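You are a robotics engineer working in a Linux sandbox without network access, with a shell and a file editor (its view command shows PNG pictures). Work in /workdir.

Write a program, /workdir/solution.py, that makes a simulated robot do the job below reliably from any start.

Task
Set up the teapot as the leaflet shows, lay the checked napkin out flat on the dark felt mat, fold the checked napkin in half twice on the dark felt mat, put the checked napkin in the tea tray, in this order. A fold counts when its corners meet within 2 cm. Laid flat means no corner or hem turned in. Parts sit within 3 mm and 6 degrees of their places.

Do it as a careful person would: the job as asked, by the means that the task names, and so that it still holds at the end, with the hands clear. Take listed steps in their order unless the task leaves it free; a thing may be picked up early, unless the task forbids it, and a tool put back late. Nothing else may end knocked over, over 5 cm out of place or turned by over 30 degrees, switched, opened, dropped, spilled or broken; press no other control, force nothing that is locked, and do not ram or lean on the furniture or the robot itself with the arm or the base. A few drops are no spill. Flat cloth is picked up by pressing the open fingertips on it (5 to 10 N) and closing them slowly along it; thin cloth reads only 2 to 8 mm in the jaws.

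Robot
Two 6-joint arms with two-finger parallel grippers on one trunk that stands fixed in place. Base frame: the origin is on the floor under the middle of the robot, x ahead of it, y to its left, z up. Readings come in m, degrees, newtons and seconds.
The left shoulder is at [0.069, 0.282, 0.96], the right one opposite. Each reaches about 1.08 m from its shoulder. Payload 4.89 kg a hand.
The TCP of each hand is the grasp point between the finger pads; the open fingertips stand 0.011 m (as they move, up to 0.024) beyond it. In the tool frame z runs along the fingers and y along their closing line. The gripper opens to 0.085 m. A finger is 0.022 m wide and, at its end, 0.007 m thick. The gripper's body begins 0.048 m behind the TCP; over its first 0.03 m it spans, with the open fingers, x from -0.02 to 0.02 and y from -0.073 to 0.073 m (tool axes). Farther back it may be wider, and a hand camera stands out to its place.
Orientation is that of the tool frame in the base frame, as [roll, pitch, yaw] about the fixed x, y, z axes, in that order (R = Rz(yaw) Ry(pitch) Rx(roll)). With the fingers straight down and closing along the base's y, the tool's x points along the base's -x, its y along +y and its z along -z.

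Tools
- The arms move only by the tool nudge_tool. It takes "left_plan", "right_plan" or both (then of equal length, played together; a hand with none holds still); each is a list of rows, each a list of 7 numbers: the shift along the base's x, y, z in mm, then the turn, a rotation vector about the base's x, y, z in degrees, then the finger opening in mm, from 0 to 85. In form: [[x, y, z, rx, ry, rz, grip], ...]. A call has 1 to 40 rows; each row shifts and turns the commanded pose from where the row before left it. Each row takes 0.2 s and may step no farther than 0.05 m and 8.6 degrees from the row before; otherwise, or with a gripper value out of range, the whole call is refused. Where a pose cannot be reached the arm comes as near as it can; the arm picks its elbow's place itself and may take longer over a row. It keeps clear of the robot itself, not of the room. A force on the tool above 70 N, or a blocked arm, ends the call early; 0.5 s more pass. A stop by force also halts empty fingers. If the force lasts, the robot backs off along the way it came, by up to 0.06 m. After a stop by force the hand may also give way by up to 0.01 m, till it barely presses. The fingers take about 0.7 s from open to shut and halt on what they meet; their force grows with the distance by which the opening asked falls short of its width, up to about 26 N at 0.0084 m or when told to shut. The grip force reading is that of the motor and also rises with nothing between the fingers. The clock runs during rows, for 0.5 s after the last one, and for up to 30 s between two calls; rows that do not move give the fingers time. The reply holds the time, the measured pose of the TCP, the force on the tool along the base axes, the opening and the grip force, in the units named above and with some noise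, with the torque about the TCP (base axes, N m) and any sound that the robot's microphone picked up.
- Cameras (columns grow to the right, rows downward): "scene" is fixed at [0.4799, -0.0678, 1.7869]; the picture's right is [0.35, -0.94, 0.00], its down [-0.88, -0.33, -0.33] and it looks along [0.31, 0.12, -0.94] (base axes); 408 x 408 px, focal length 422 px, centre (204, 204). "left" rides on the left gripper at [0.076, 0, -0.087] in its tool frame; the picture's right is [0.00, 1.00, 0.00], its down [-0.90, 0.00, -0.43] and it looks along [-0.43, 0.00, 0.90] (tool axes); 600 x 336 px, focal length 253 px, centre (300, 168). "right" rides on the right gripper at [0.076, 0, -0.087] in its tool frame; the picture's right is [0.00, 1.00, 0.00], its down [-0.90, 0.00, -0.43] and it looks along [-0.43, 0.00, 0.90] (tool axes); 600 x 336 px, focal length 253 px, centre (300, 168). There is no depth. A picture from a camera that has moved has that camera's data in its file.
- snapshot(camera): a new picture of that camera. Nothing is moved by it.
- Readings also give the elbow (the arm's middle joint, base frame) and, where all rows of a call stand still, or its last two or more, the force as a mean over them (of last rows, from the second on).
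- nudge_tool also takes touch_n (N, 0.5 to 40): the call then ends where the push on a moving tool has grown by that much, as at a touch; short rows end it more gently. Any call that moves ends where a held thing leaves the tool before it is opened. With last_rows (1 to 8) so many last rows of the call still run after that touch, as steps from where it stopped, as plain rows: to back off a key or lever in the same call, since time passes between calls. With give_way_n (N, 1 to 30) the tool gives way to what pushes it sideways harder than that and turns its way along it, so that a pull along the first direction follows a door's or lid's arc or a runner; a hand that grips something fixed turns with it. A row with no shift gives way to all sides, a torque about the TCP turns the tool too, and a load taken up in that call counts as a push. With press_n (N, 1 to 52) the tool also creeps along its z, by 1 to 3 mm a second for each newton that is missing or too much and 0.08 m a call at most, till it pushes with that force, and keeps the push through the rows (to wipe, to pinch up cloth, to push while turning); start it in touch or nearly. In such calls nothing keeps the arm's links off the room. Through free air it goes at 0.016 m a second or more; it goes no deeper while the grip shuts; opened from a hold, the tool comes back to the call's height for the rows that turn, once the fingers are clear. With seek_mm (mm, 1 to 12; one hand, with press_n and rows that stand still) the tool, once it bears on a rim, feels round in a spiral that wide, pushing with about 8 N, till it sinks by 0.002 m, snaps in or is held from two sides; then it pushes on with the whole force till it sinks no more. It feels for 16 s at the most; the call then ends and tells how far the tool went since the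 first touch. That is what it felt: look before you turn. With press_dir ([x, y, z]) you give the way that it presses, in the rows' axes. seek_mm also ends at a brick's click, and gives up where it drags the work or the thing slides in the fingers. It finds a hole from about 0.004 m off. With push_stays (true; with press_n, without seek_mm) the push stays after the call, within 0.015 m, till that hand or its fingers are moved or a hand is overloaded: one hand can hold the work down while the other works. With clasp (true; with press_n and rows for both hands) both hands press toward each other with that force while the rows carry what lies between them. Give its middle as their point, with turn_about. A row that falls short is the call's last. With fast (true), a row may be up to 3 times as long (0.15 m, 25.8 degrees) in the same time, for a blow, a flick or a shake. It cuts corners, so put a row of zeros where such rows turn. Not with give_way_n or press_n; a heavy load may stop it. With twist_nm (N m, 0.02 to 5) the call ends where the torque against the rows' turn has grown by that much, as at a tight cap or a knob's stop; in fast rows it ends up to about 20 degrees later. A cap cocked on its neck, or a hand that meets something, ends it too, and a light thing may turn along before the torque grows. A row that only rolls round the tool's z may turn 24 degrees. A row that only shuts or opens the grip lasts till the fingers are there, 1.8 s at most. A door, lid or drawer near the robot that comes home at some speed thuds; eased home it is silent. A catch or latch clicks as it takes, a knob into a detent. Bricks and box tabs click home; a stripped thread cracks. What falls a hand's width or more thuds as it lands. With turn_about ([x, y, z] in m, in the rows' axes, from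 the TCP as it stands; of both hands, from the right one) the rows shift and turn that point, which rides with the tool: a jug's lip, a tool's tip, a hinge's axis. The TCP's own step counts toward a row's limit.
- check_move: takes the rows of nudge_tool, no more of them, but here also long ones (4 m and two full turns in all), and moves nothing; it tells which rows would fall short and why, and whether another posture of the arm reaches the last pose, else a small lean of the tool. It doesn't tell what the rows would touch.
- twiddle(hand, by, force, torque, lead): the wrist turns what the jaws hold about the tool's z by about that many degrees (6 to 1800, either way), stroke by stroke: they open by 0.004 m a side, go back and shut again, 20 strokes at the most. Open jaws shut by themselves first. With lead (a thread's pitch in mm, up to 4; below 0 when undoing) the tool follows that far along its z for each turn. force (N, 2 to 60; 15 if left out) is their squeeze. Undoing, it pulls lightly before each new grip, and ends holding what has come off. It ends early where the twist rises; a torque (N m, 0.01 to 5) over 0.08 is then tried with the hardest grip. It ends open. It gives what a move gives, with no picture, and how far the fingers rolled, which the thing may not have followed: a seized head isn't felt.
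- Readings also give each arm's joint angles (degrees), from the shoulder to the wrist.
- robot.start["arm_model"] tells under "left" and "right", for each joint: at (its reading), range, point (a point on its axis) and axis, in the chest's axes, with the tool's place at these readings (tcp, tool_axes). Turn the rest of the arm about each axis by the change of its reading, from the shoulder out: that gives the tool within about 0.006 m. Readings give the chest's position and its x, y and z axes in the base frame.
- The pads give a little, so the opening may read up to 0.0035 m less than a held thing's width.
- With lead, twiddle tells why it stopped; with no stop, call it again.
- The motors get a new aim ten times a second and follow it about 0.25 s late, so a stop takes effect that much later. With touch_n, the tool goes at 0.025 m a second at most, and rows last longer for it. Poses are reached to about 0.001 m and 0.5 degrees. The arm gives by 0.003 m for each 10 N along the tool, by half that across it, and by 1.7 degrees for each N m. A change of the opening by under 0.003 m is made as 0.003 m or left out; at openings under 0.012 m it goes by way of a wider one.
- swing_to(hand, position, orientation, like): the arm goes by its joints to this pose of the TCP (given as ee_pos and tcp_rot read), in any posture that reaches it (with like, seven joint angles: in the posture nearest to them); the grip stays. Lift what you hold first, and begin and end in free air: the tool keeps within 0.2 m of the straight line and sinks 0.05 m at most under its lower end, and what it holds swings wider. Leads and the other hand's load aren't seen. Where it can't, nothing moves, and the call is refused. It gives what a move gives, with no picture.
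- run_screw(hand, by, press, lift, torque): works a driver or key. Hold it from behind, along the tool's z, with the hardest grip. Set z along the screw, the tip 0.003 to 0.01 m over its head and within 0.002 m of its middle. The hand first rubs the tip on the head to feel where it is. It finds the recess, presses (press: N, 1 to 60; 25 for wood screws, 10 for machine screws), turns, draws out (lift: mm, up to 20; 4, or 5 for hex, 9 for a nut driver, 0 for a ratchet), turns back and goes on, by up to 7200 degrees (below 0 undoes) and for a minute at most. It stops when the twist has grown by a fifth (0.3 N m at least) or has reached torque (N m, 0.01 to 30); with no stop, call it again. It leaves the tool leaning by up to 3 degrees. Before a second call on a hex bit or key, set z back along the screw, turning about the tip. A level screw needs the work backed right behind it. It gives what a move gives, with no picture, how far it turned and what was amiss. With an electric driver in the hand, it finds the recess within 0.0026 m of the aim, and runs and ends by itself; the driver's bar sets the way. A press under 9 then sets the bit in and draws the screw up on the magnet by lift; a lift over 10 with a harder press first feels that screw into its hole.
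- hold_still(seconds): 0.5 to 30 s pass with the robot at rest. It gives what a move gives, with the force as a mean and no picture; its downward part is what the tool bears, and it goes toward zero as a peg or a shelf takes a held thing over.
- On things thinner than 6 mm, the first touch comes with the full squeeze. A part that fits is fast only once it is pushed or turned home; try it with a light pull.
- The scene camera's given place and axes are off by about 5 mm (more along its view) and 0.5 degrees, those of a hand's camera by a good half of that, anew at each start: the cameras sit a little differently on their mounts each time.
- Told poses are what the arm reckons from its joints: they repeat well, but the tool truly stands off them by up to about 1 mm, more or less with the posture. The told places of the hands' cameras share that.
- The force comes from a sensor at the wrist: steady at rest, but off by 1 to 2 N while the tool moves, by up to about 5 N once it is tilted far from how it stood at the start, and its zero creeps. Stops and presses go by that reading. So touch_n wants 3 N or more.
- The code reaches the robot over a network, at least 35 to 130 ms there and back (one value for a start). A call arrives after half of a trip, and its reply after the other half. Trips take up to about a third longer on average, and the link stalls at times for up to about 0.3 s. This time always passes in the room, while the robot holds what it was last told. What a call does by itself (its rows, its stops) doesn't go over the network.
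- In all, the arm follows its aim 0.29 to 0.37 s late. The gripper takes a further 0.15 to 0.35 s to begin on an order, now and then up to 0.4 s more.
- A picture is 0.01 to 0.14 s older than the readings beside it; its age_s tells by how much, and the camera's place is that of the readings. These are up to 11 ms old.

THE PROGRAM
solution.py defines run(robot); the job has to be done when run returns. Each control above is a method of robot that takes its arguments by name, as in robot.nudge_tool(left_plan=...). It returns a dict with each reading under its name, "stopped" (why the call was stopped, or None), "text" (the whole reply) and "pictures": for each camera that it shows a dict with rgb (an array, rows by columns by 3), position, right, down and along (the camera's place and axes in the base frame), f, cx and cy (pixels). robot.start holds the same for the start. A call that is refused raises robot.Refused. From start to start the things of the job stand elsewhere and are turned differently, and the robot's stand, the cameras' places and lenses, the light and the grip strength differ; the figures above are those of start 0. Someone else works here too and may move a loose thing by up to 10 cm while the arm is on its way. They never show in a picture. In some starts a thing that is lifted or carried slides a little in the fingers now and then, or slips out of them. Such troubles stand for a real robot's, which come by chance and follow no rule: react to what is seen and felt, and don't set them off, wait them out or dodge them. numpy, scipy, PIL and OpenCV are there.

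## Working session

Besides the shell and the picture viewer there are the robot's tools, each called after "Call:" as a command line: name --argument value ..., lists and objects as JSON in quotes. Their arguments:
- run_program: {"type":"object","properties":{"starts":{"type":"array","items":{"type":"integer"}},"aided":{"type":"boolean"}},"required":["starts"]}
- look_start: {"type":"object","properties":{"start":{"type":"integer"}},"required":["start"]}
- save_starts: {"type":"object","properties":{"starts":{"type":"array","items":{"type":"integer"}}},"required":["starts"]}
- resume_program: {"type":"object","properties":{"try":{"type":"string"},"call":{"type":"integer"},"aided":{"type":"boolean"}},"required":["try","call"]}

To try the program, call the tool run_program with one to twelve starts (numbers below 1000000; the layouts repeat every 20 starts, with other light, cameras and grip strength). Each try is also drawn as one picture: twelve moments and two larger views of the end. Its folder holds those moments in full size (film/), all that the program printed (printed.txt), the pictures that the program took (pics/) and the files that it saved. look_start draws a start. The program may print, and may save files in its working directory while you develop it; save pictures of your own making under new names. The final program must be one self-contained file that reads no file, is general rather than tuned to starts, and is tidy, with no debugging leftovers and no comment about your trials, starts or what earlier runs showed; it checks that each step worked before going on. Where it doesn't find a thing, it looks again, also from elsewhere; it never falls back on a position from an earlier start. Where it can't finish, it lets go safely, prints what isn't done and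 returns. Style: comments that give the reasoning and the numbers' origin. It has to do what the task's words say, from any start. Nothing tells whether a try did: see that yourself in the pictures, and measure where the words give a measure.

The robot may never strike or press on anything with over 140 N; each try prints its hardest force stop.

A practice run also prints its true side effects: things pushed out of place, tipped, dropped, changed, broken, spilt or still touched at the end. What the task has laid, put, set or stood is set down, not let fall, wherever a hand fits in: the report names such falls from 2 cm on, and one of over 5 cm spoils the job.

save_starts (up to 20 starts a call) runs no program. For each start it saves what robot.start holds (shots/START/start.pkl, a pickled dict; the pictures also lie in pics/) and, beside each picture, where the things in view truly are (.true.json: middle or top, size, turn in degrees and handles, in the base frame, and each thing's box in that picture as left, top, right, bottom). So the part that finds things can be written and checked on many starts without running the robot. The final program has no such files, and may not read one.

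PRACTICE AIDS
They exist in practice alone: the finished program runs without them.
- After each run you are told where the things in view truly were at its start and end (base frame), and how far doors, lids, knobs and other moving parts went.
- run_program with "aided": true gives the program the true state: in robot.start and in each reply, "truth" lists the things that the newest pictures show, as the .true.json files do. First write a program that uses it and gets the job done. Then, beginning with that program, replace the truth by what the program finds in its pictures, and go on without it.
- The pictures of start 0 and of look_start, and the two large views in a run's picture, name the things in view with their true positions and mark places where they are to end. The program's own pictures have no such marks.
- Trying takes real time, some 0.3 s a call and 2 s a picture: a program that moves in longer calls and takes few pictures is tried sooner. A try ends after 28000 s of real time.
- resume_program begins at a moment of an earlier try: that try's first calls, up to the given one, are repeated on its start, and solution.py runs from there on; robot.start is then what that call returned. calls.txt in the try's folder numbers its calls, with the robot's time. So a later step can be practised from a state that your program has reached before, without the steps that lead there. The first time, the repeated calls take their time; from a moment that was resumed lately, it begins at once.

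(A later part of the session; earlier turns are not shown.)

View /workdir/v/a.png

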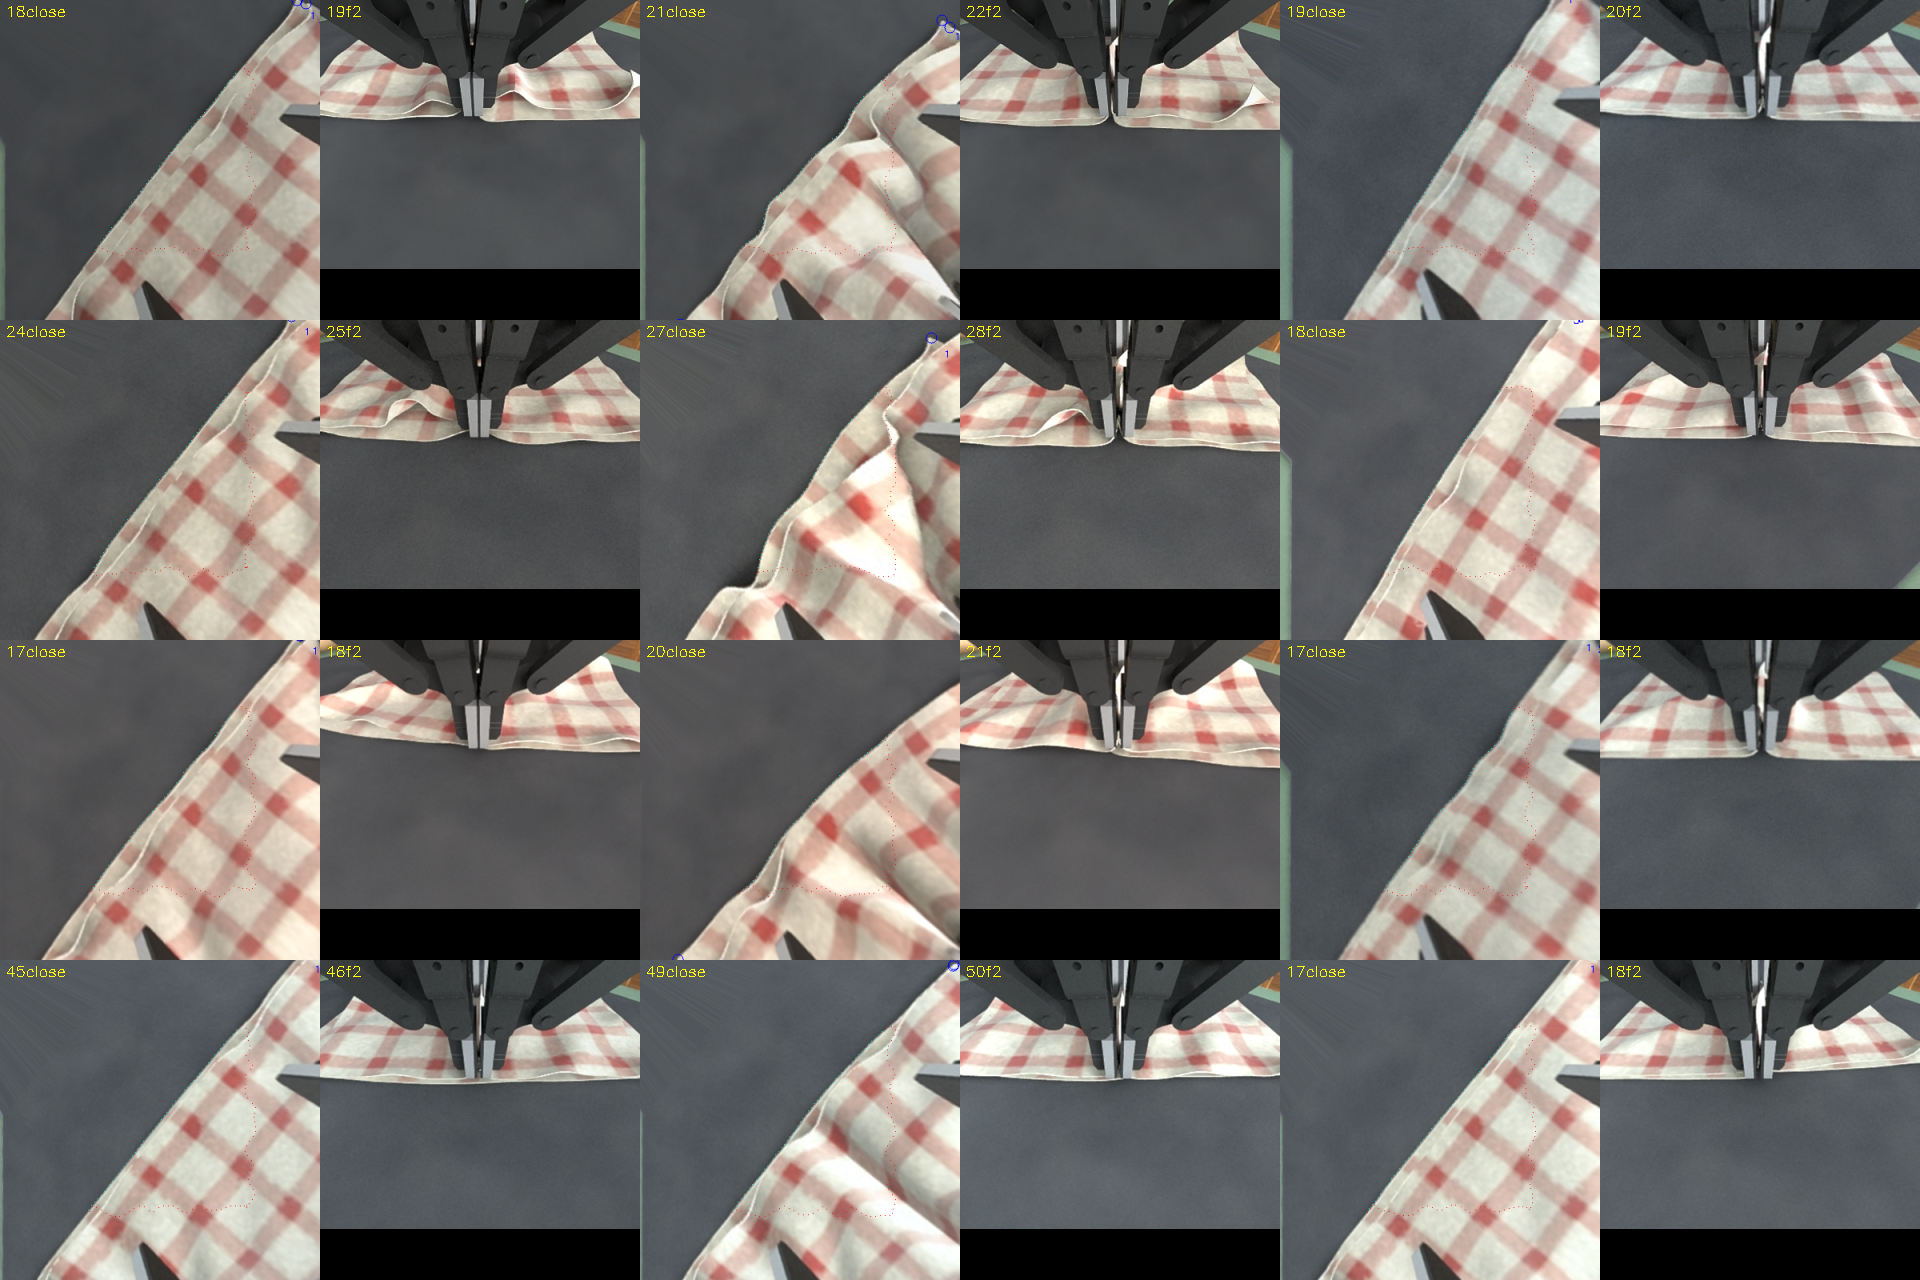

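```bash
cd /workdir/runs; awk '/def on_edge/,/# -- into the tray/' 082_start100/solution.py | grep -v '^ *$' | tail -52; cat ../dev/f2x.py | head -60; for d in 08[3-9]* 09[01]*; do echo $d $(grep -E "^shut|^VAR|^var" $d/log.txt | sed "s/shut//; s/[][(),']//g" | tr '\n' '|' | cut -c1-250); done
```

```text
    def on_edge(self, hand, point, yaw, span, lean, inset):
        """The pose that puts the fingertips' lowest edge `inset` inside the napkin's edge near
        `point`, after a look from close by."""
        edge = upright(point, yaw)
        pose = self.on_cloth(hand, edge.out((inset + 11 * MM * np.cos(np.radians(lean)), 0, 0)), span, yaw, lean)
        hand.set_grip(OPEN)
        self.table.travel(hand, reachable(hand, (tilted(backed(pose, 0.03), tilt, 0) for tilt in range(0, 21, 5))))
        close = self.sheet(hand.view(), point, 0.06, hand)
        seen("close", close)
        x, y, _ = edge.into(close.outline).T if close.found else np.zeros((3, 0))
        under = (np.abs(x) < 0.018) & (np.abs(np.abs(y) - span * MM / 2) < 0.006)
        if not under.any():
            raise Setback("the napkin is not where it was")
        note("edge", hand.name, np.percentile(x[under], [0, 50, 100]) / MM)
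        return pose.moved(np.median(x[under]) * edge.R[:, 0])
    def slide_top(self, point, yaw, span, distance):
        """Fingertips on top move only the top layer; it lags them by 1 to 4 mm."""
        hand = self.right
        pose = self.pinch_pose(hand, point, yaw, span).raised(2 * MM)
        self.table.park(self.left)
        hand.set_grip(span)
        self.table.travel(hand, pose.raised(0.05))
        self.drag({hand: pose}, {hand: distance * toward(yaw)}, 3)
    def fold_twice(self, sheet):
        """The top layer is first drawn back a little. Then the left fingertips bear on the lower
        layer's hem, and the top layer rides along."""
        insets = {self.left: 1.3 * MM, self.right: 2.5 * MM}
        for back in 9, 4, 4:
            frame, half = sheet.box()
            across = frame.R[:, 0] * np.sign(frame.R[:, 0] @ toward(self.slant))
            fold, hem = frame.p - half[0] * across, frame.p + half[0] * across
            self.slide_top(fold + 0.035 * across, heading(across), 70, -back * MM)
            # The first fold kinks in the upper half and takes cloth from it; 5 mm more on that side make up for it.
            fold += 5 * MM * np.cross(UP, across)
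            poses = {self.right: self.on_edge(self.right, fold, heading(across), 48, 10, insets[self.right]),
                     self.left: self.on_edge(self.left, hem, heading(-across), 48, 17, insets[self.left])}
            if self.pinch(poses, 48, press=5):
                snap("f2", "left", "right")
                # The nearer to the robot's middle line, the better both hands reach.
                middle = self.mat.p - (0, 0.045 + 0.3 * self.mat.p[1], 0)
                self.drape(middle, 0)
                return self.quartered(middle)
            snap("f2no", "left", "right")
            for hand in self.hands:
                insets[hand] += 2.5 * MM * (not self.holds(hand))
            self.unpinch(self.hands, 48)
            sheet = self.halved(sheet.middle, (12 * MM, 24 * MM))  # what is left of the ridges is pinched up again
        raise Setback("the two layers could not be pinched up together")
    # -- into the tray
def pic(rig, label):
    _seen[0] += 1
    b = rig.robot.snapshot(camera="right")
    ib = b["pictures"]["right"]["rgb"][::-1, ::-1, ::-1]
    cv2.imwrite("%02d_%s.png" % (_seen[0], label), cv2.resize(np.ascontiguousarray(ib[70:200, 170:430]), None, fx=1.54, fy=1.54, interpolation=cv2.INTER_CUBIC))
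    t = truth_of(b).get("checked napkin")
    K = np.array(t["own_corners"])
    print(_seen[0], label, "w %.1f" % rig.right.opening, "top", t["top_z"], (K * 1000).round().astype(int).tolist(), rig.right.force)
def crease(n, point, yaw, spans=(48, 20), press=8):
    R = n.right
    for span in spans:
        pose = n.on_cloth(R, point + 0.006 * toward(yaw), span, yaw, 0).raised(4 * MM)
        R.set_grip(span); n.table.travel(R, pose.raised(0.012))
        R.go(pose, speed=0.05, rest=1)
        n.rig.nudge({R: [[0] * 6 + [span]] * 8}, press_n=press, press_dir=[0, 0, -1])
        R.go(pose.raised(0.012), speed=0.08)
def trial(n, point, yaw, span=48, lean=10, inset=2.5, slide=0, press=5, creased=False, label="t", undo=True):
    R, rig = n.right, n.rig
    print("==", label, dict(span=span, lean=lean, inset=inset, slide=slide, press=press, creased=creased))
    if creased: crease(n, point, yaw)
    pose = n.on_edge(R, point, yaw, span, lean, inset * MM)
    R.set_grip(span); n.lower({R: pose}); pic(rig, label + "low")
    k = int(np.ceil(slide / 2))
    rows = [[0] * 6 + [span]] * 5 + [[*(-slide / max(k, 1) * toward(yaw)), 0, 0, 0, span]] * k + [[0] * 6 + [span]]
    rig.nudge({R: rows}, press_n=press, press_dir=[0, 0, -1], push_stays=True); pic(rig, label + "down")
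    widths = np.linspace(span, 17, int((span - 17) / 4) + 1)
    rig.nudge({R: [[0] * 6 + [span]] * 2 + [[0] * 6 + [w] for w in widths[1:]] + [[0] * 6 + [17]] * 3}, press_n=press, press_dir=[0, 0, -1])
    pic(rig, label + "w17")
    R.grip = 0
    rig.nudge({R: [[0, 0, 4, 0, 0, 0, 17], [0] * 6 + [17]]})
    n.shut(R); pic(rig, label + "shut")
    if undo: n.unpinch([R], span)
def halved_frame(n):
    sheet = n.look(n.mat.p + (-0.02, 0.02, 0), 0.36, n.right)
    frame, half = sheet.box()
    across = frame.R[:, 0] * np.sign(frame.R[:, 0] @ toward(n.slant))
    return frame.p - half[0] * across, across, np.cross(UP, across)
def pic2(rig, label):
    _seen[0] += 1
    ims = []
    for cam in "right", "left":
        b = rig.robot.snapshot(camera=cam)
        ib = b["pictures"][cam]["rgb"][::-1, ::-1, ::-1]
        ims.append(cv2.resize(np.ascontiguousarray(ib[70:190, 190:410]), None, fx=1.45, fy=1.45, interpolation=cv2.INTER_CUBIC))
    cv2.imwrite("%02d_%s.png" % (_seen[0], label), np.vstack(ims))
    t = truth_of(b).get("checked napkin")
    K = np.array(t["own_corners"])
    print(_seen[0], label, "w %.1f %.1f" % (rig.right.opening, rig.left.opening), "top", t["top_z"], (K * 1000).round().astype(int).tolist(), rig.right.force, "D", (np.linalg.norm(K[:, None] - K, axis=2).max() * 1000).round())
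def duo(n, back=9, span=48, lean=10, inset=2.5, linset=1.3, slide=0, press=5, creased=False, shift=5, low=17, lift=4, drape=True, label="t"):
    L, R, rig = n.left, n.right, n.rig
    print("==", label, dict(back=back, span=span, lean=lean, inset=inset, slide=slide, press=press, creased=creased, low=low, lift=lift))
    sheet = n.look(n.mat.p + (-0.02, 0.02, 0), 0.36, R)
    frame, half = sheet.box()
    across = frame.R[:, 0] * np.sign(frame.R[:, 0] @ toward(n.slant)); yaw = heading(across)
    fold, hem = frame.p - half[0] * across, frame.p + half[0] * across
    if back: n.slide_top(fold + 0.035 * across, yaw, 70, -back * MM)
    fold += shift * MM * np.cross(UP, across)
    if creased: crease(n, fold, yaw)
    poses = {R: n.on_edge(R, fold, yaw, span, lean, inset * MM), L: n.on_edge(L, hem, heading(-across), span, 17, linset * MM)}
    rig.set_grips({h: span for h in poses}); n.lower(poses)
083_start102 right 1.5 25.7| right 2.5 36.0| right 1.5 36.1|
084_start102 right 2.1 35.9 left 2.5 35.5| right 8.4 7.3 left 4.4 8.5|
085_start102 right 2.1 22.8 left 2.9 24.6|
086_start102 right 2.5 36.4 left 2.1 36.2|
087_start102 right 1.5 24.5 left 2.5 35.3| right 1.5 35.8 left 4.7 4.3|
088_start102 left 2.1 24.7| right 2.1 14.5|
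089_start102 right 2.1 23.5 left 2.5 35.4|
090_start102 right 2.1 22.1 left 0.0 28.8|
091_start102 right 2.1 4.3 left 1.5 35.8|
```

```bash
cd /workdir/dev && wc -l *.py head.txt | tail -40; cat p6_napkin.py
```

```text
   232 p2_things.py
   210 p3_table.py
   350 p4_tea.py
   190 p5_sheet.py
   649 p6_napkin.py
    27 p7_run.py
    14 q1.py
    15 q2.py
    11 q3.py
    40 q4.py
     6 q5.py
    13 q6.py
    26 side.py
    18 t1.py
     9 t10.py
    11 t11.py
    21 t2.py
    25 t20.py
    23 t21.py
    17 t22.py
    17 t3.py
    14 t4.py
     9 t5.py
     9 t6.py
    37 t7.py
    23 t8.py
    22 t9.py
    18 tl.py
    14 tri.py
    12 u1.py
    19 u2.py
    11 u3.py
    18 u4.py
    33 u5.py
    23 u6.py
    28 u7.py
     8 u8.py
     4 z1.py
     9 head.txt
  5256 total


# ---------------------------------------------------------------- handling the napkin

class Setback(Exception):
    """The napkin got away or does not lie as it should; it is put down and looked at anew."""


# Pinches at a corner, tried in turn: (opening in mm, distance from the tip, push in N).
BITES = (42, 34 * MM, 7), (50, 44 * MM, 9), (46, 36 * MM, 10)
GIVE = 0.5 * MM  # of arm and felt under a push of 3 N
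DEEP_BITES = (42, 60 * MM, 7), (48, 64 * MM, 9), (42, 45 * MM, 10)  # the fingers touch only the top layer
PATIENCE = 1650  # s; a whole attempt takes about 400, so five are begun
MEET = 13.5 * MM  # of the 20 mm allowed, the rest goes to tips that curl or stand up


def tips(hand):
    return hand.pose.out((0, 0, tip_reach(hand.opening)))


def tilted(pose, degrees, yaw):
    """A shut tool's pose swung about its fingertips, so that they point `degrees` more toward `yaw`."""
    tip = pose.out((0, 0, tip_reach(0)))
    R = turned(-degrees * toward(yaw + 90)) @ pose.R
    return Pose(tip - tip_reach(0) * R[:, 2], R)


class Napkin:
    """Flattens, folds and stows the napkin.

    A grip on cloth bears under 3 N, so nothing is pulled taut by force: the hands keep to
    distances that the cloth is known to span.
    """

    def __init__(self, table):
        self.table, self.rig = table, table.rig
        self.left, self.right = self.hands = table.rig.hands
        self.mat = table.place[MAT]
        # Which way the open side of the first fold faces, so that both hands reach for both folds.
        self.slant = 49 - 68 * self.mat.p[1]
        self.margins = None    # of the stripes at the corner that ends on top
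        self.stubborn = False  # whether stroking has failed to open it
        self.balked = False    # whether its likeliest corner could not be pinched as it lies

    # -- looking

    def sheet(self, view, middle, radius, hand=None):
        low = np.maximum(middle[:2] - radius, (self.table.front, -np.inf))
        high = np.minimum(middle[:2] + radius, (self.mat.p[0] + (MAT_HALF + 70) * MM, np.inf))
        return Sheet(view, low, high, self.table.ground(middle, hand) + 2 * MM)

    def find(self):
        """Where the napkin lies, from the scene camera or else from the hands' cameras."""
        self.table.park()
        sheet = self.sheet(self.table.scene(), self.mat.p, 0.75)
        for aside in (0, 0.35, -0.3):
            if not sheet.found:
                sheet = self.look(self.mat.p + (0, aside, 0))
        if not sheet.found:
            raise Stuck("the napkin is not to be seen")
        return sheet.middle

    def look(self, middle, height=0.44, hand=None):
        """The napkin from above; the fingers leave 0.8 times the camera's height free."""
        def pose(lean):
            eye = at(middle, self.mat.p[2] + height) - height * np.tan(np.radians(16 + lean)) * toward(0)
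            return tool(eye - tool((0, 0, 0), 0, lean).out(CAMERA.p), 0, lean)

        if hand is None:
            hand = max(self.hands, key=lambda hand: hand.slack(pose(0)))
            self.table.park(*(other for other in self.hands if other is not hand))
        hand.grip = OPEN
        self.table.travel(hand, reachable(hand, map(pose, (-8, 0, 10, 20))))
        hand.set_grip(OPEN)
        sheet = self.sheet(hand.view(), middle, 0.35, hand)
        seen("look", sheet)
        return sheet

    def see(self, middle, height=0.44, hand=None):
        sheet = self.look(middle, height, hand)
        if not sheet.found:
            raise Setback("the napkin is not where it was")
        return sheet

    def feel(self, hand):
        """Takes the felt's height by touch: the pictures give it only to within 4 mm."""
        point = self.mat.p + (-0.09, -0.02, 0)
        pose = self.on_cloth(hand, point, 0, heading(point - hand.base), 0)
        hand.grip = 0
        self.table.travel(hand, pose.raised(0.04))
        hand.go(pose.raised(7 * MM), speed=0.08, rest=1)
        self.press([hand], 12)
        note("feel", hand.name, self.table.level[hand] / MM, tips(hand)[2] / MM, hand.force, hand.opening)
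        self.table.level[hand] = tips(hand)[2] + GIVE
        hand.go(pose.raised(0.06), speed=0.1)
        self.table.park(hand)

    # -- gripping

    def press(self, hands, rows):
        self.rig.nudge({hand: [[0] * 6 + [hand.grip]] * rows for hand in hands}, press_n=3, press_dir=[0, 0, -1])

    def holds(self, hand):
        """Empty jaws read 0, a pinched single layer about 2 mm."""
        return hand.grip == 0 and hand.opening > 1.0

    def on_cloth(self, hand, point, span, yaw, lean):
        """The pose with the fingertips round `point` and their lowest edge on what the cloth lies on."""
        return tips_at(at(point, self.table.ground(point, hand) + 11 * MM * abs(np.sin(np.radians(lean)))), span, yaw, lean)

    def lower(self, poses):
        """Brings the fingertips to 4 mm over their places, from where press_n takes over."""
        self.rig.go({hand: [pose.raised(max(hand.pose.p[2] - pose.p[2], 0.05)), pose.raised(0.04)]
                     for hand, pose in poses.items()})
        for _ in range(2):  # the first move ends up to 1 mm off
            self.rig.go({hand: [pose.raised(4 * MM)] for hand, pose in poses.items()}, speed=0.08, rest=1)

    def pinch_pose(self, hand, point, yaw, span):
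        """The most upright pose with the open fingertips round `point` that the hand reaches, or None."""
        azimuth = heading(point - hand.base) + 10 * hand.side
        yaw = azimuth + np.clip(wrap(yaw - azimuth), -150, 150)  # the wrist's stop
        away = 1 if abs(yaw - azimuth) < 90 else -1
        for lean in range(0, 31, 5):
            pose = self.on_cloth(hand, point, span, yaw, away * lean)
            if hand.reaches(pose, pose.raised(0.08)) and \
                    self.table.clearance(pose.out(gripper_points(span)), self.table.posts()) > 3 * MM:
                return pose
        return None

    def pinch(self, poses, span, press=7.0, still=None):
        """Presses the open fingertips on the cloth and closes them along it.

        `still` gives for a hand the direction of the finger that is to stay where it is. The
        last 17 mm are closed lifted: fingers that rub on the felt never reach their full squeeze.
        """
        self.rig.set_grips({hand: span for hand in poses})
        self.lower(poses)
        widths = np.linspace(span, 17, int((span - 17) / 4) + 1)
        plans = {}
        for hand, pose in poses.items():
            drift = unit(at(pose.R[:, 1], 0)) * np.sign(pose.R[:, 1] @ still[hand]) * np.linalg.norm(still[hand]) if still else np.zeros(3)
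            plans[hand] = [[0] * 6 + [span]] * 5 + [[*drift * (widths[0] - widths[1]) / 2, 0, 0, 0, width]
                                                    for width in widths[1:]] + [[0] * 6 + [17]] * 3
            hand.grip = 0
        self.rig.nudge(plans, press_n=press, press_dir=[0, 0, -1])
        self.rig.nudge({hand: [[0, 0, 4, 0, 0, 0, 17], [0] * 6 + [17]] for hand in poses})
        return self.shut(*poses)

    def unpinch(self, hands, span):
        """A pinch played backward: it spreads the ridge out again."""
        self.rig.nudge({hand: [[0] * 7] * 5 + [[0] * 6 + [width] for width in (*range(13, span, 4), span, span)]
                        for hand in hands}, press_n=4, press_dir=[0, 0, -1])
        for hand in hands:
            hand.grip = span
        self.rig.go({hand: [backed(hand.pose, 0.06)] for hand in hands}, speed=0.1)

    def shut(self, *hands):
        """Tells whether each hand has cloth in its jaws."""
        for _ in range(2):  # the jaws may start late, and a call ends early when one hand comes up empty
            self.rig.nudge({hand: [[0] * 7] * 2 for hand in hands})
        note("shut", [(hand.name, round(hand.opening, 1), self.rig.reading[hand.name + "_gripper_force"]) for hand in hands])
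        return all(map(self.holds, hands))

    def take_corner(self, hand, corner, bites, slack=None):
        """Pinches a corner into a ridge along its diagonal, after a look from close by. Returns the
        corner and how far inside it the hand holds.

        `slack` points along a hem that the other hand holds: the finger on that side stays put.
        That corner lies on another, and only the upper one is wanted: two read over 2.6 mm.
        A bite that reads under 1.55 mm does not bear the napkin's weight for long.
        """
        for span, inset, press in bites:
            pose = self.pinch_pose(hand, corner.p + inset * corner.inward, heading(corner.inward), span)
            if pose is None:
                break
            hand.set_grip(OPEN)
            self.table.travel(hand, pose.raised(0.08))
            sheet = self.sheet(hand.view(), corner.p, 0.12, hand)
            seen("close", sheet)
            near = [other for other in sheet.corners() if apart(other.p, corner.p) < 0.03] if sheet.found else []
            if near:
                corner = max(near, key=lambda other: other.score - apart(other.p, corner.p) / 0.03)
            elif sheet.values(sheet.mask, (corner.p + inset * corner.inward)[None])[0] < 0.5:
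                break
            pose = self.pinch_pose(hand, corner.p + inset * corner.inward, heading(corner.inward), span) or pose
            if self.pinch({hand: pose}, span, press, None if slack is None else {hand: unit(slack)}) \
                    and hand.opening > 1.55 and (slack is None or hand.opening < 2.6):
                return corner, inset
            self.let_go(hand)
        raise Setback("a corner could not be pinched up")

    def carry(self, paths, speed=0.12, **how):
        """Moves the hands that hold the napkin, and makes sure that they still do."""
        for hand, path in paths.items():
            if not hand.reaches(*path, spare=0):
                note("REACH", hand.name, [round(hand.slack(p), 3) for p in path])
        stopped = self.rig.go(paths, speed=speed, rest=1, **how)
        if stopped or not all(self.holds(hand) for hand in paths):
            note("lost", stopped, [hand.opening for hand in self.hands])
            raise Setback("the napkin slipped")

    def let_go(self, *hands, opening=40):
        self.rig.nudge({hand: [[0] * 6 + [width] for width in (*range(14, opening, 7), opening, opening)] for hand in hands})
        for hand in hands:
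            hand.grip = opening
        self.rig.go({hand: [backed(hand.pose, 0.06)] for hand in hands}, speed=0.08)

    def put_down(self):
        """Sets down whatever the hands still hold, over the mat's left half, and lets go."""
        holding = [hand for hand in self.hands if self.holds(hand)]
        idle = [hand for hand in self.hands if hand not in holding]
        if idle:
            self.let_go(*idle)
            self.table.park(*idle)
        for hand in holding if len(holding) == 1 and tips(holding[0])[2] > self.mat.p[2] + 0.03 else ():
            low = tips_at(at(self.mat.p + (-0.08, 0.06, 0), self.table.level[hand] + 0.02), 0, yaw_and_swing(hand.pose)[0])
            hand.go(low.moved(0.04 * toward(0)).raised(max(hand.pose.p[2] - low.p[2], 0.2)), low, speed=0.12)
        if len(holding) == 2:
            self.rig.go({hand: [hand.pose.raised(min(0, self.mat.p[2] + 0.02 - tips(hand)[2]))] for hand in holding}, speed=0.08)
        if holding:
            self.let_go(*holding)

    # -- laying it flat

    def drag(self, poses, shifts, press):
        """Presses the fingertips on the cloth and draws them along, all hands in step. The pads
        grip the cloth better than what lies under it does, so it goes along until it is taut."""
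        self.lower(poses)
        count = int(max(np.linalg.norm(shift) for shift in shifts.values()) / (8 * MM)) + 4
        rest = {hand: [[0] * 6 + [hand.grip]] for hand in poses}
        self.rig.nudge({hand: rest[hand] * 5 + [[*at(shift, 0) / MM / count, 0, 0, 0, hand.grip]] * count + rest[hand]
                        for hand, shift in shifts.items()}, press_n=press, press_dir=[0, 0, -1])
        self.rig.go({hand: [hand.pose.raised(0.05)] for hand in poses}, speed=0.1)

    def along(self, hand, line):
        """The most upright poses of the shut fingertips at the two ends of a line on the cloth."""
        for lean in range(0, 46, 5):
            start, end = (self.on_cloth(hand, point, 0, heading(line[1] - hand.base), lean) for point in line)
            if hand.reaches(start, end, start.raised(0.05), end.raised(0.05)):
                break
        return start, end

    def stroke(self, lines):
        """Draws the shut fingertips along each hand's line."""
        for hand in lines:
            hand.grip = 0
        self.drag({hand: self.along(hand, line)[0] for hand, line in lines.items()},
                  {hand: end - start for hand, (start, end) in lines.items()}, 4)

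    def diagonal(self, hand, sheet, corner, *insets):
        """Where the shut fingertips go to bear on an open napkin's diagonal, so far from the tip."""
        tip = sheet.tip(corner)
        inward = unit(sheet.middle - tip)
        if tip[0] > sheet.middle[0]:  # leaning fingers bear on their near edge
            tip = tip + 9 * MM * unit(at(tip - hand.base, 0))
        return [tip + inset * inward for inset in insets]

    def sweep(self, sheet, corners):
        """Each hand brushes outward over its corner, 4 mm above the felt, and then presses on the
        tip. That lays back a tip that is turned in or stands up."""
        paths = {}
        for hand, corner in zip(self.hands, corners):
            paths[hand] = [pose.raised(4 * MM) for pose in self.along(hand, self.diagonal(hand, sheet, corner, 0.038, 0.003))]
            hand.grip = 0
        self.lower({hand: start for hand, (start, _) in paths.items()})
        self.rig.go(paths, speed=0.025, rest=1)
        self.press(paths, 6)
        self.rig.go({hand: [end.raised(0.05)] for hand, (_, end) in paths.items()}, speed=0.1)

    def is_open(self, sheet):
        """A full square on the mat; a turned-in hem leaves a gap between the outline and its corners."""
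        corners = sheet.square()
        ring = (np.array([corners[k].p[:2] for k in (0, 1, 3, 2)]) / MM).astype(np.float32)
        gap = max(cv2.pointPolygonTest(ring, tuple(point), True) for point in sheet.outline[::3, :2] / MM) * MM
        inside = np.abs(self.mat.into(sheet.outline)[:, :2]).max() < MAT_HALF * MM
        note("flat?", sheet.share, gap, inside, [int(100 * c.score) for c in corners], [int(sheet.bluntness(c) / MM) for c in corners], sheet.cut.sum())
< truncated lines 318-427 >
...rthest(left, np.mean(ends, axis=0) + 0.13 * toward(0), *ends)
        note("tip", apart(tip.p, ends[1]), apart(tip.p, ends[0]), tip.score)
        if apart(tip.p, ends[1]) < 0.19:
            raise Setback("it did not open into a triangle")
        self.carry({right: [right.pose.moved(0.015 * unit(at(tip.p - ends[1], 0)))]})
        self.take_corner(left, tip, BITES[1:] * 2, ends[1] - tip.p)

    def fetch(self, sheet):
        """Lifts the napkin by its middle, to be put down on the mat where the left hand gets at it."""
        self.balked = False
        inner = ndimage.distance_transform_edt(sheet.mask)
        point = sheet.points(np.argwhere(inner == inner.max()))[0]
        for hand in self.right, self.left:
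            pose = self.pinch_pose(hand, point, heading(point - hand.base), 55)
            if pose:
                self.table.park(*(other for other in self.hands if other is not hand))
                self.table.travel(hand, pose.raised(0.08))
                if self.pinch({hand: pose}, 55):
                    self.carry({hand: [hand.pose.moved((-0.05, 0, 0.25))]})
                raise Setback("no corner was to be had as it lay")
        raise Stuck("no hand reaches the napkin")

    def draw_out(self):
        """Hangs the napkin from the left hand and lays it along the table's front, its head to the left."""
        hand = self.left

        def pose(y, height, tilt):
            point = (self.table.front + 0.13, hand.base[1] + y, self.table.level[hand] + height)
            return tips_at(point, 0, -90, tilt)

        start, top = hand.pose, pose(-0.52, 0.4, 28)
        middle = between(start, pose(-0.3, 0.4, 0), [0.6])[0].raised(0.15)
        middle = reachable(hand, (middle.moved(back * unit(at(hand.base - middle.p, 0))) for back in np.arange(0, 0.2, 0.02)))
        self.carry({hand: [start.raised(0.08), middle, top]})
        # Down at 35 degrees: any steeper, and the tail gets turned under as it meets the table.
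        self.carry({hand: [pose(-0.5, 0.36, 28), pose(-0.36, 0.27, 20), pose(-0.01, 0.015, 20)]})

    def hang(self, splay, spacing, aside, *legs):
        """Lifts the napkin with both hands and takes it through the stops of `legs`: x from the
        mat's middle, height, and how far the fingers tilt away from the robot at the least.

        splay: by how much the pinched ridges point toward the robot rather than at each other.
        """
        def pose(hand, x, height, least):
            point = at(self.mat.p + (x, aside + hand.side * spacing / 2, 0), self.table.level[hand] + height)
            return reachable(hand, (tilted(tips_at(point, 0, -hand.side * (90 + splay)), tilt, 0) for tilt in range(least, 70, 5)))

        inward = unit(at(tips(self.right) - tips(self.left), 0)) * 0.008
        self.carry({hand: [hand.pose.moved(hand.side * inward + 0.06 * UP)] for hand in self.hands}, speed=0.08)
        for leg in legs:
            self.carry({hand: [pose(hand, *stop) for stop in leg] for hand in self.hands})
            snap("hang", "scene")

    def lay(self):
        """Lets the napkin hang down in front of the table and draws it up over the edge, so that
        nothing can get turned under. With the fingers nearly level the pinched ridges point down,
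        and it hangs open."""
        self.hang(45, min(apart(tips(self.left), tips(self.right)) + 0.01, 0.21), 0, [(-0.1, 0.2, 30), (-0.17, 0.31, 65), (-0.26, 0.3, 65)],
                  [(-0.26, 0.14, 60), (-0.13, 0.09, 55), (-0.02, 0.055, 45), (0.08, 0.03, 35), (0.12, 0.012, 25)])
        self.let_go(*self.hands, opening=22)

    # -- folding

    def drape(self, middle, yaw):
        """Lifts the ridge that the hands hold, so that the two halves hang against each other, and
        lays them round `middle`, trailing toward `yaw`."""
        ends = [tips(hand) for hand in self.hands]
        bar = upright(np.mean(ends, axis=0), heading(ends[0] - ends[1]) - 90)
        holds = {hand: bar.inverse() @ hand.pose.raised(bar.p[2] - end[2]) for hand, end in zip(self.hands, ends)}

        def pose(hand, place, x, height, least):
            frame = upright(at(place.p, self.table.level[hand]), place.yaw)
            return reachable(hand, (frame @ Pose((x, 0, height), turned([0, -tilt, 0])) @ holds[hand]
                                    for tilt in range(least, 61, 5)))

        def through(place, *stops):
            self.carry({hand: [pose(hand, place, *stop) for stop in stops] for hand in self.hands}, speed=0.1)

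        through(bar, (0, 0.06, 0))
        through(upright((bar.p + middle) / 2, (bar.yaw + yaw) / 2), (0.02, 0.16, 15))
        through(upright(middle, yaw), (0.125, 0.135, 40))
        snap("drape", "scene")
        # The hems hang 11 to 12.5 cm down. They meet the felt sliding, or a curled tip would get turned under.
        through(upright(middle, yaw), (0.12, 0.127, 40), (0.06, 0.11, 42), (-0.025, 0.025, 50), (-0.05, 0.01, 50))
        self.slip_out(*self.hands)

    def slip_out(self, *hands):
        """The lower fingers lie under the fold: they stay down while the jaws open, then slide out."""
        for hand in hands:
            hand.grip = 16
        self.rig.go({hand: [hand.pose.raised(6 * MM)] for hand in hands}, rest=4)
        self.rig.go({hand: [backed(hand.pose, 0.04)] for hand in hands}, speed=0.05)
        self.rig.go({hand: [hand.pose.raised(0.07)] for hand in hands})

    def folded(self, middle, height, width, length, play):
        """Looks at the folded napkin. Its outline shows 3 mm larger than it is; layers that are
        off by d widen it by d / 2 or more."""
        sheet = self.look(middle, height)
        if not sheet.found or sheet.cut.any():
            sheet = self.see(self.find())
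        frame, half = sheet.box()
        note("folded?", half * 2, sheet.share, frame.yaw, frame.p)
        if np.any(np.abs(2 * half - (width, length) - 3 * MM) > play) or sheet.share < 0.91 * length * width / NAPKIN ** 2:
            raise Setback("the corners do not meet")
        return sheet

    def halved(self, middle):
        return self.folded(middle, 0.36, NAPKIN / 2, NAPKIN, 9 * MM)

    def quartered(self, middle):
        """A fold that bulges up shows wider than it is, so the outline is judged leniently."""
        return self.folded(middle, 0.29, NAPKIN / 2, NAPKIN / 2, 18 * MM)

    def fold_once(self, sheet):
        """Pinches the middles of the side hems. The fold is laid aslant, so that the hands can
        stand side by side along the next one."""
        self.margins = sheet.margins()
        corners = np.array([corner.p for corner in sheet.square()])
        ends = (corners[:2] + corners[2:]) / 2
        poses = {hand: self.pinch_pose(hand, end + 0.018 * unit(other - end), heading(other - end), 45)
                 for hand, end, other in zip(self.hands, ends, ends[::-1])}
        if not all(poses.values()):
            self.stubborn = True
            raise Setback("a hem lies out of reach")
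        for hand, pose in poses.items():
            self.table.travel(hand, pose.raised(0.1))
        if not self.pinch(poses, 45):
            raise Setback("a hem could not be pinched up")
        middle = self.mat.p + (-0.02, 0.02 - 0.05 * self.mat.p[1], 0)
        self.drape(middle, self.slant)
        return self.halved(middle)

    def on_edge(self, hand, point, yaw, span, lean, inset):
        """The pose that puts the fingertips' lowest edge `inset` inside the napkin's edge near
        `point`, after a look from close by."""
        edge = upright(point, yaw)
        pose = self.on_cloth(hand, edge.out((inset + 11 * MM * np.cos(np.radians(lean)), 0, 0)), span, yaw, lean)
        hand.set_grip(OPEN)
        self.table.travel(hand, reachable(hand, (tilted(backed(pose, 0.03), tilt, 0) for tilt in range(0, 21, 5))))
        close = self.sheet(hand.view(), point, 0.06, hand)
        seen("close", close)
        x, y, _ = edge.into(close.outline).T if close.found else np.zeros((3, 0))
        under = (np.abs(x) < 0.018) & (np.abs(np.abs(y) - span * MM / 2) < 0.006)
        if not under.any():
            raise Setback("the napkin is not where it was")
        note("edge", hand.name, np.percentile(x[under], [0, 50, 100]) / MM)
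        return pose.moved(np.median(x[under]) * edge.R[:, 0])

    def slide_top(self, point, yaw, span, distance):
        """Fingertips on top move only the top layer; it lags them by 1 to 4 mm."""
        hand = self.right
        pose = self.pinch_pose(hand, point, yaw, span)
        if pose is None:
            raise Setback("the fold lies out of reach")
        self.table.park(self.left)
        hand.set_grip(span)
        self.table.travel(hand, pose.raised(0.05))
        self.drag({hand: pose.raised(2 * MM)}, {hand: distance * toward(yaw)}, 3)

    def fold_twice(self, sheet):
        """The top layer is first drawn back a little, so that the left fingertips bear on both hems.
        At the right hand the lower layer follows by the first fold."""
        frame, half = sheet.box()
        across = frame.R[:, 0] * np.sign(frame.R[:, 0] @ toward(self.slant))
        fold, hem = frame.p - half[0] * across, frame.p + half[0] * across
        self.slide_top(fold + 0.035 * across, heading(across), 70, -9 * MM)
        # The first fold kinks in the upper half and takes cloth from it; 5 mm more on that side make up for it.
        bites = {self.right: (fold + 5 * MM * np.cross(UP, across), heading(across), 48, 10, 5.5 * MM),
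                 self.left: (hem, heading(-across), 48, 17, 1.5 * MM)}
        hands = list(bites)
        # Both hems read over 2.2 mm; a ridge that reads under 1.8 mm lies at the pads' very end.
        for again, least in enumerate([(1.8, 2.2), (1.8, 2.2), (1.4, 1.9)]):
            if again:
                self.unpinch(hands, 48)
            self.pinch({hand: self.on_edge(hand, *bites[hand]) for hand in hands}, 48, press=5)
            snap("f2", "left", "right")
            hands = [hand for hand, width in zip(bites, least) if hand.opening < width]
            if not hands:
                # The nearer to the robot's middle line, the better both hands reach.
                middle = self.mat.p - (0, 0.045 + 0.3 * self.mat.p[1], 0)
                self.drape(middle, 0)
                return self.quartered(middle)
        raise Setback("the two layers could not be pinched up together")

    # -- into the tray

    def nip(self, sheet, depth):
        """Turns the fold's edge up between the jaws, which so hold all four layers as they lie.

        The near finger runs along the felt until it is `depth` past the edge. The far one stays
        6 mm up: if it bore on the fold, that would lie flat and pass under the near one.
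        """
        hand, frame = self.right, sheet.squared()
        x, y, _ = frame.into(sheet.outline).T
        edge = x[np.abs(y - 0.02) < 0.012].min()  # toward the loose corners, where the layers can shift
        pose = tips_at(at(frame.out((edge + 0.01, 0.02, 0)), self.table.level[hand] + 5 * MM), 32, frame.yaw - 90, 0, 11)
        self.table.park(self.left)
        hand.set_grip(32)
        self.table.travel(hand, pose.raised(0.05))
        hand.go(pose.raised(4 * MM), speed=0.08, rest=1)
        self.press([hand], 6)
        step = ((depth - 0.01) / MM * frame.R[:, 0] - 0.8 * UP) / 5
        self.rig.nudge({hand: [[*step, 0, 0, 0, width] for width in np.linspace(32, 13, 6)[1:]] + [[0] * 6 + [13]]})
        snap("nip", "right")
        hand.set_grip(0)
        self.rig.nudge({hand: [[0, 0, 3, 0, 0, 0, 0]]})  # on the felt, empty jaws may stall as if they held it
        return self.shut(hand) and 1.8 < hand.opening < 8  # less is the top layer alone, more is a jam

    def trailing(self, origin, x, y, height, yaw):
        """The right hand's pose as it draws the napkin by its fold, which trails toward `yaw`."""
        return tips_at(at(origin + (x, y, 0), self.table.level[self.right] + height), 0, yaw - 90, 0, 40)

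    def take_fold(self, sheet):
        """A slack top layer would be drawn into the jaws and fall short, so it is first stroked
        tight round the fold. The other hand's camera then tells whether it has stayed."""
        hand, depth, stroked = self.right, 15 * MM, False
        for _ in range(10):
            ahead, aside = sheet.shortfall(45, self.margins)
            if aside > MEET + 4 * MM:  # drawing it along takes out 4 mm of that at the most
                break
            # A layer that overshoots hides the others, so one that is nearly flush is left alone.
            stroked = ahead > (7 if stroked else 2.5) * MM
            if stroked:
                self.slide_top(sheet.squared().out((0.025, 0, 0)), sheet.squared().yaw, 60, ahead + 5 * MM)
            elif self.nip(sheet, depth):
                self.carry({hand: [self.trailing(tips(hand), -0.027, 0, 0.01, 0)]}, speed=0.04)
                ahead, aside = self.see(sheet.middle, 0.29, self.left).shortfall(45, self.margins)
                self.table.park(self.left)
                if ahead < 9 * MM and np.hypot(ahead, aside) < MEET:
                    return
                self.slip_out(hand)
            else:
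                depth += 2 * MM * (not self.holds(hand))
                self.let_go(hand, opening=20)
            sheet = self.quartered(sheet.middle)
        raise Setback("the folded napkin could not be taken up with its corners together")

    def stow(self, sheet):
        """Draws the napkin round and over the tray's rim by its fold. The loose corners trail all
        the way, so none gets turned under."""
        self.take_fold(sheet)
        hand, tray = self.right, self.table.place[TRAY].p
        start = tips(hand)
        room = np.clip(start[0] - self.table.front - 0.06, 0, 0.04)
        self.carry({hand: [self.trailing(start, -room / 2, -0.01, 0.017, 8), self.trailing(start, -room, -0.06, 0.023, 35),
                           self.trailing(tray, -0.105, 0.15, 0.043, 75)]}, speed=0.06)
        snap("stow", "right")
        self.carry({hand: [self.trailing(tray, -0.09, 0.03, 0.038, 90), self.trailing(tray, -0.085, -0.025, 0.028, 92),
                           self.trailing(tray, -0.085, -0.052, 0.012, 92)]}, speed=0.06)
        self.slip_out(hand)
        if np.hypot(*self.quartered(tray + (-0.07, 0, 0)).shortfall(135, self.margins)) > MEET:
            raise Setback("the top layer falls short")

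    def finish(self):
        for hand in self.hands:
            self.feel(hand)
        give_up = self.rig.reading["time_s"] + PATIENCE
        while self.rig.reading["time_s"] < give_up:
            try:
                return self.stow(self.fold_twice(self.fold_once(self.flatten())))
            except Setback as setback:
                print("starting on the napkin again:", setback)
                self.put_down()
        raise Stuck("no attempt at the napkin came out right")
```

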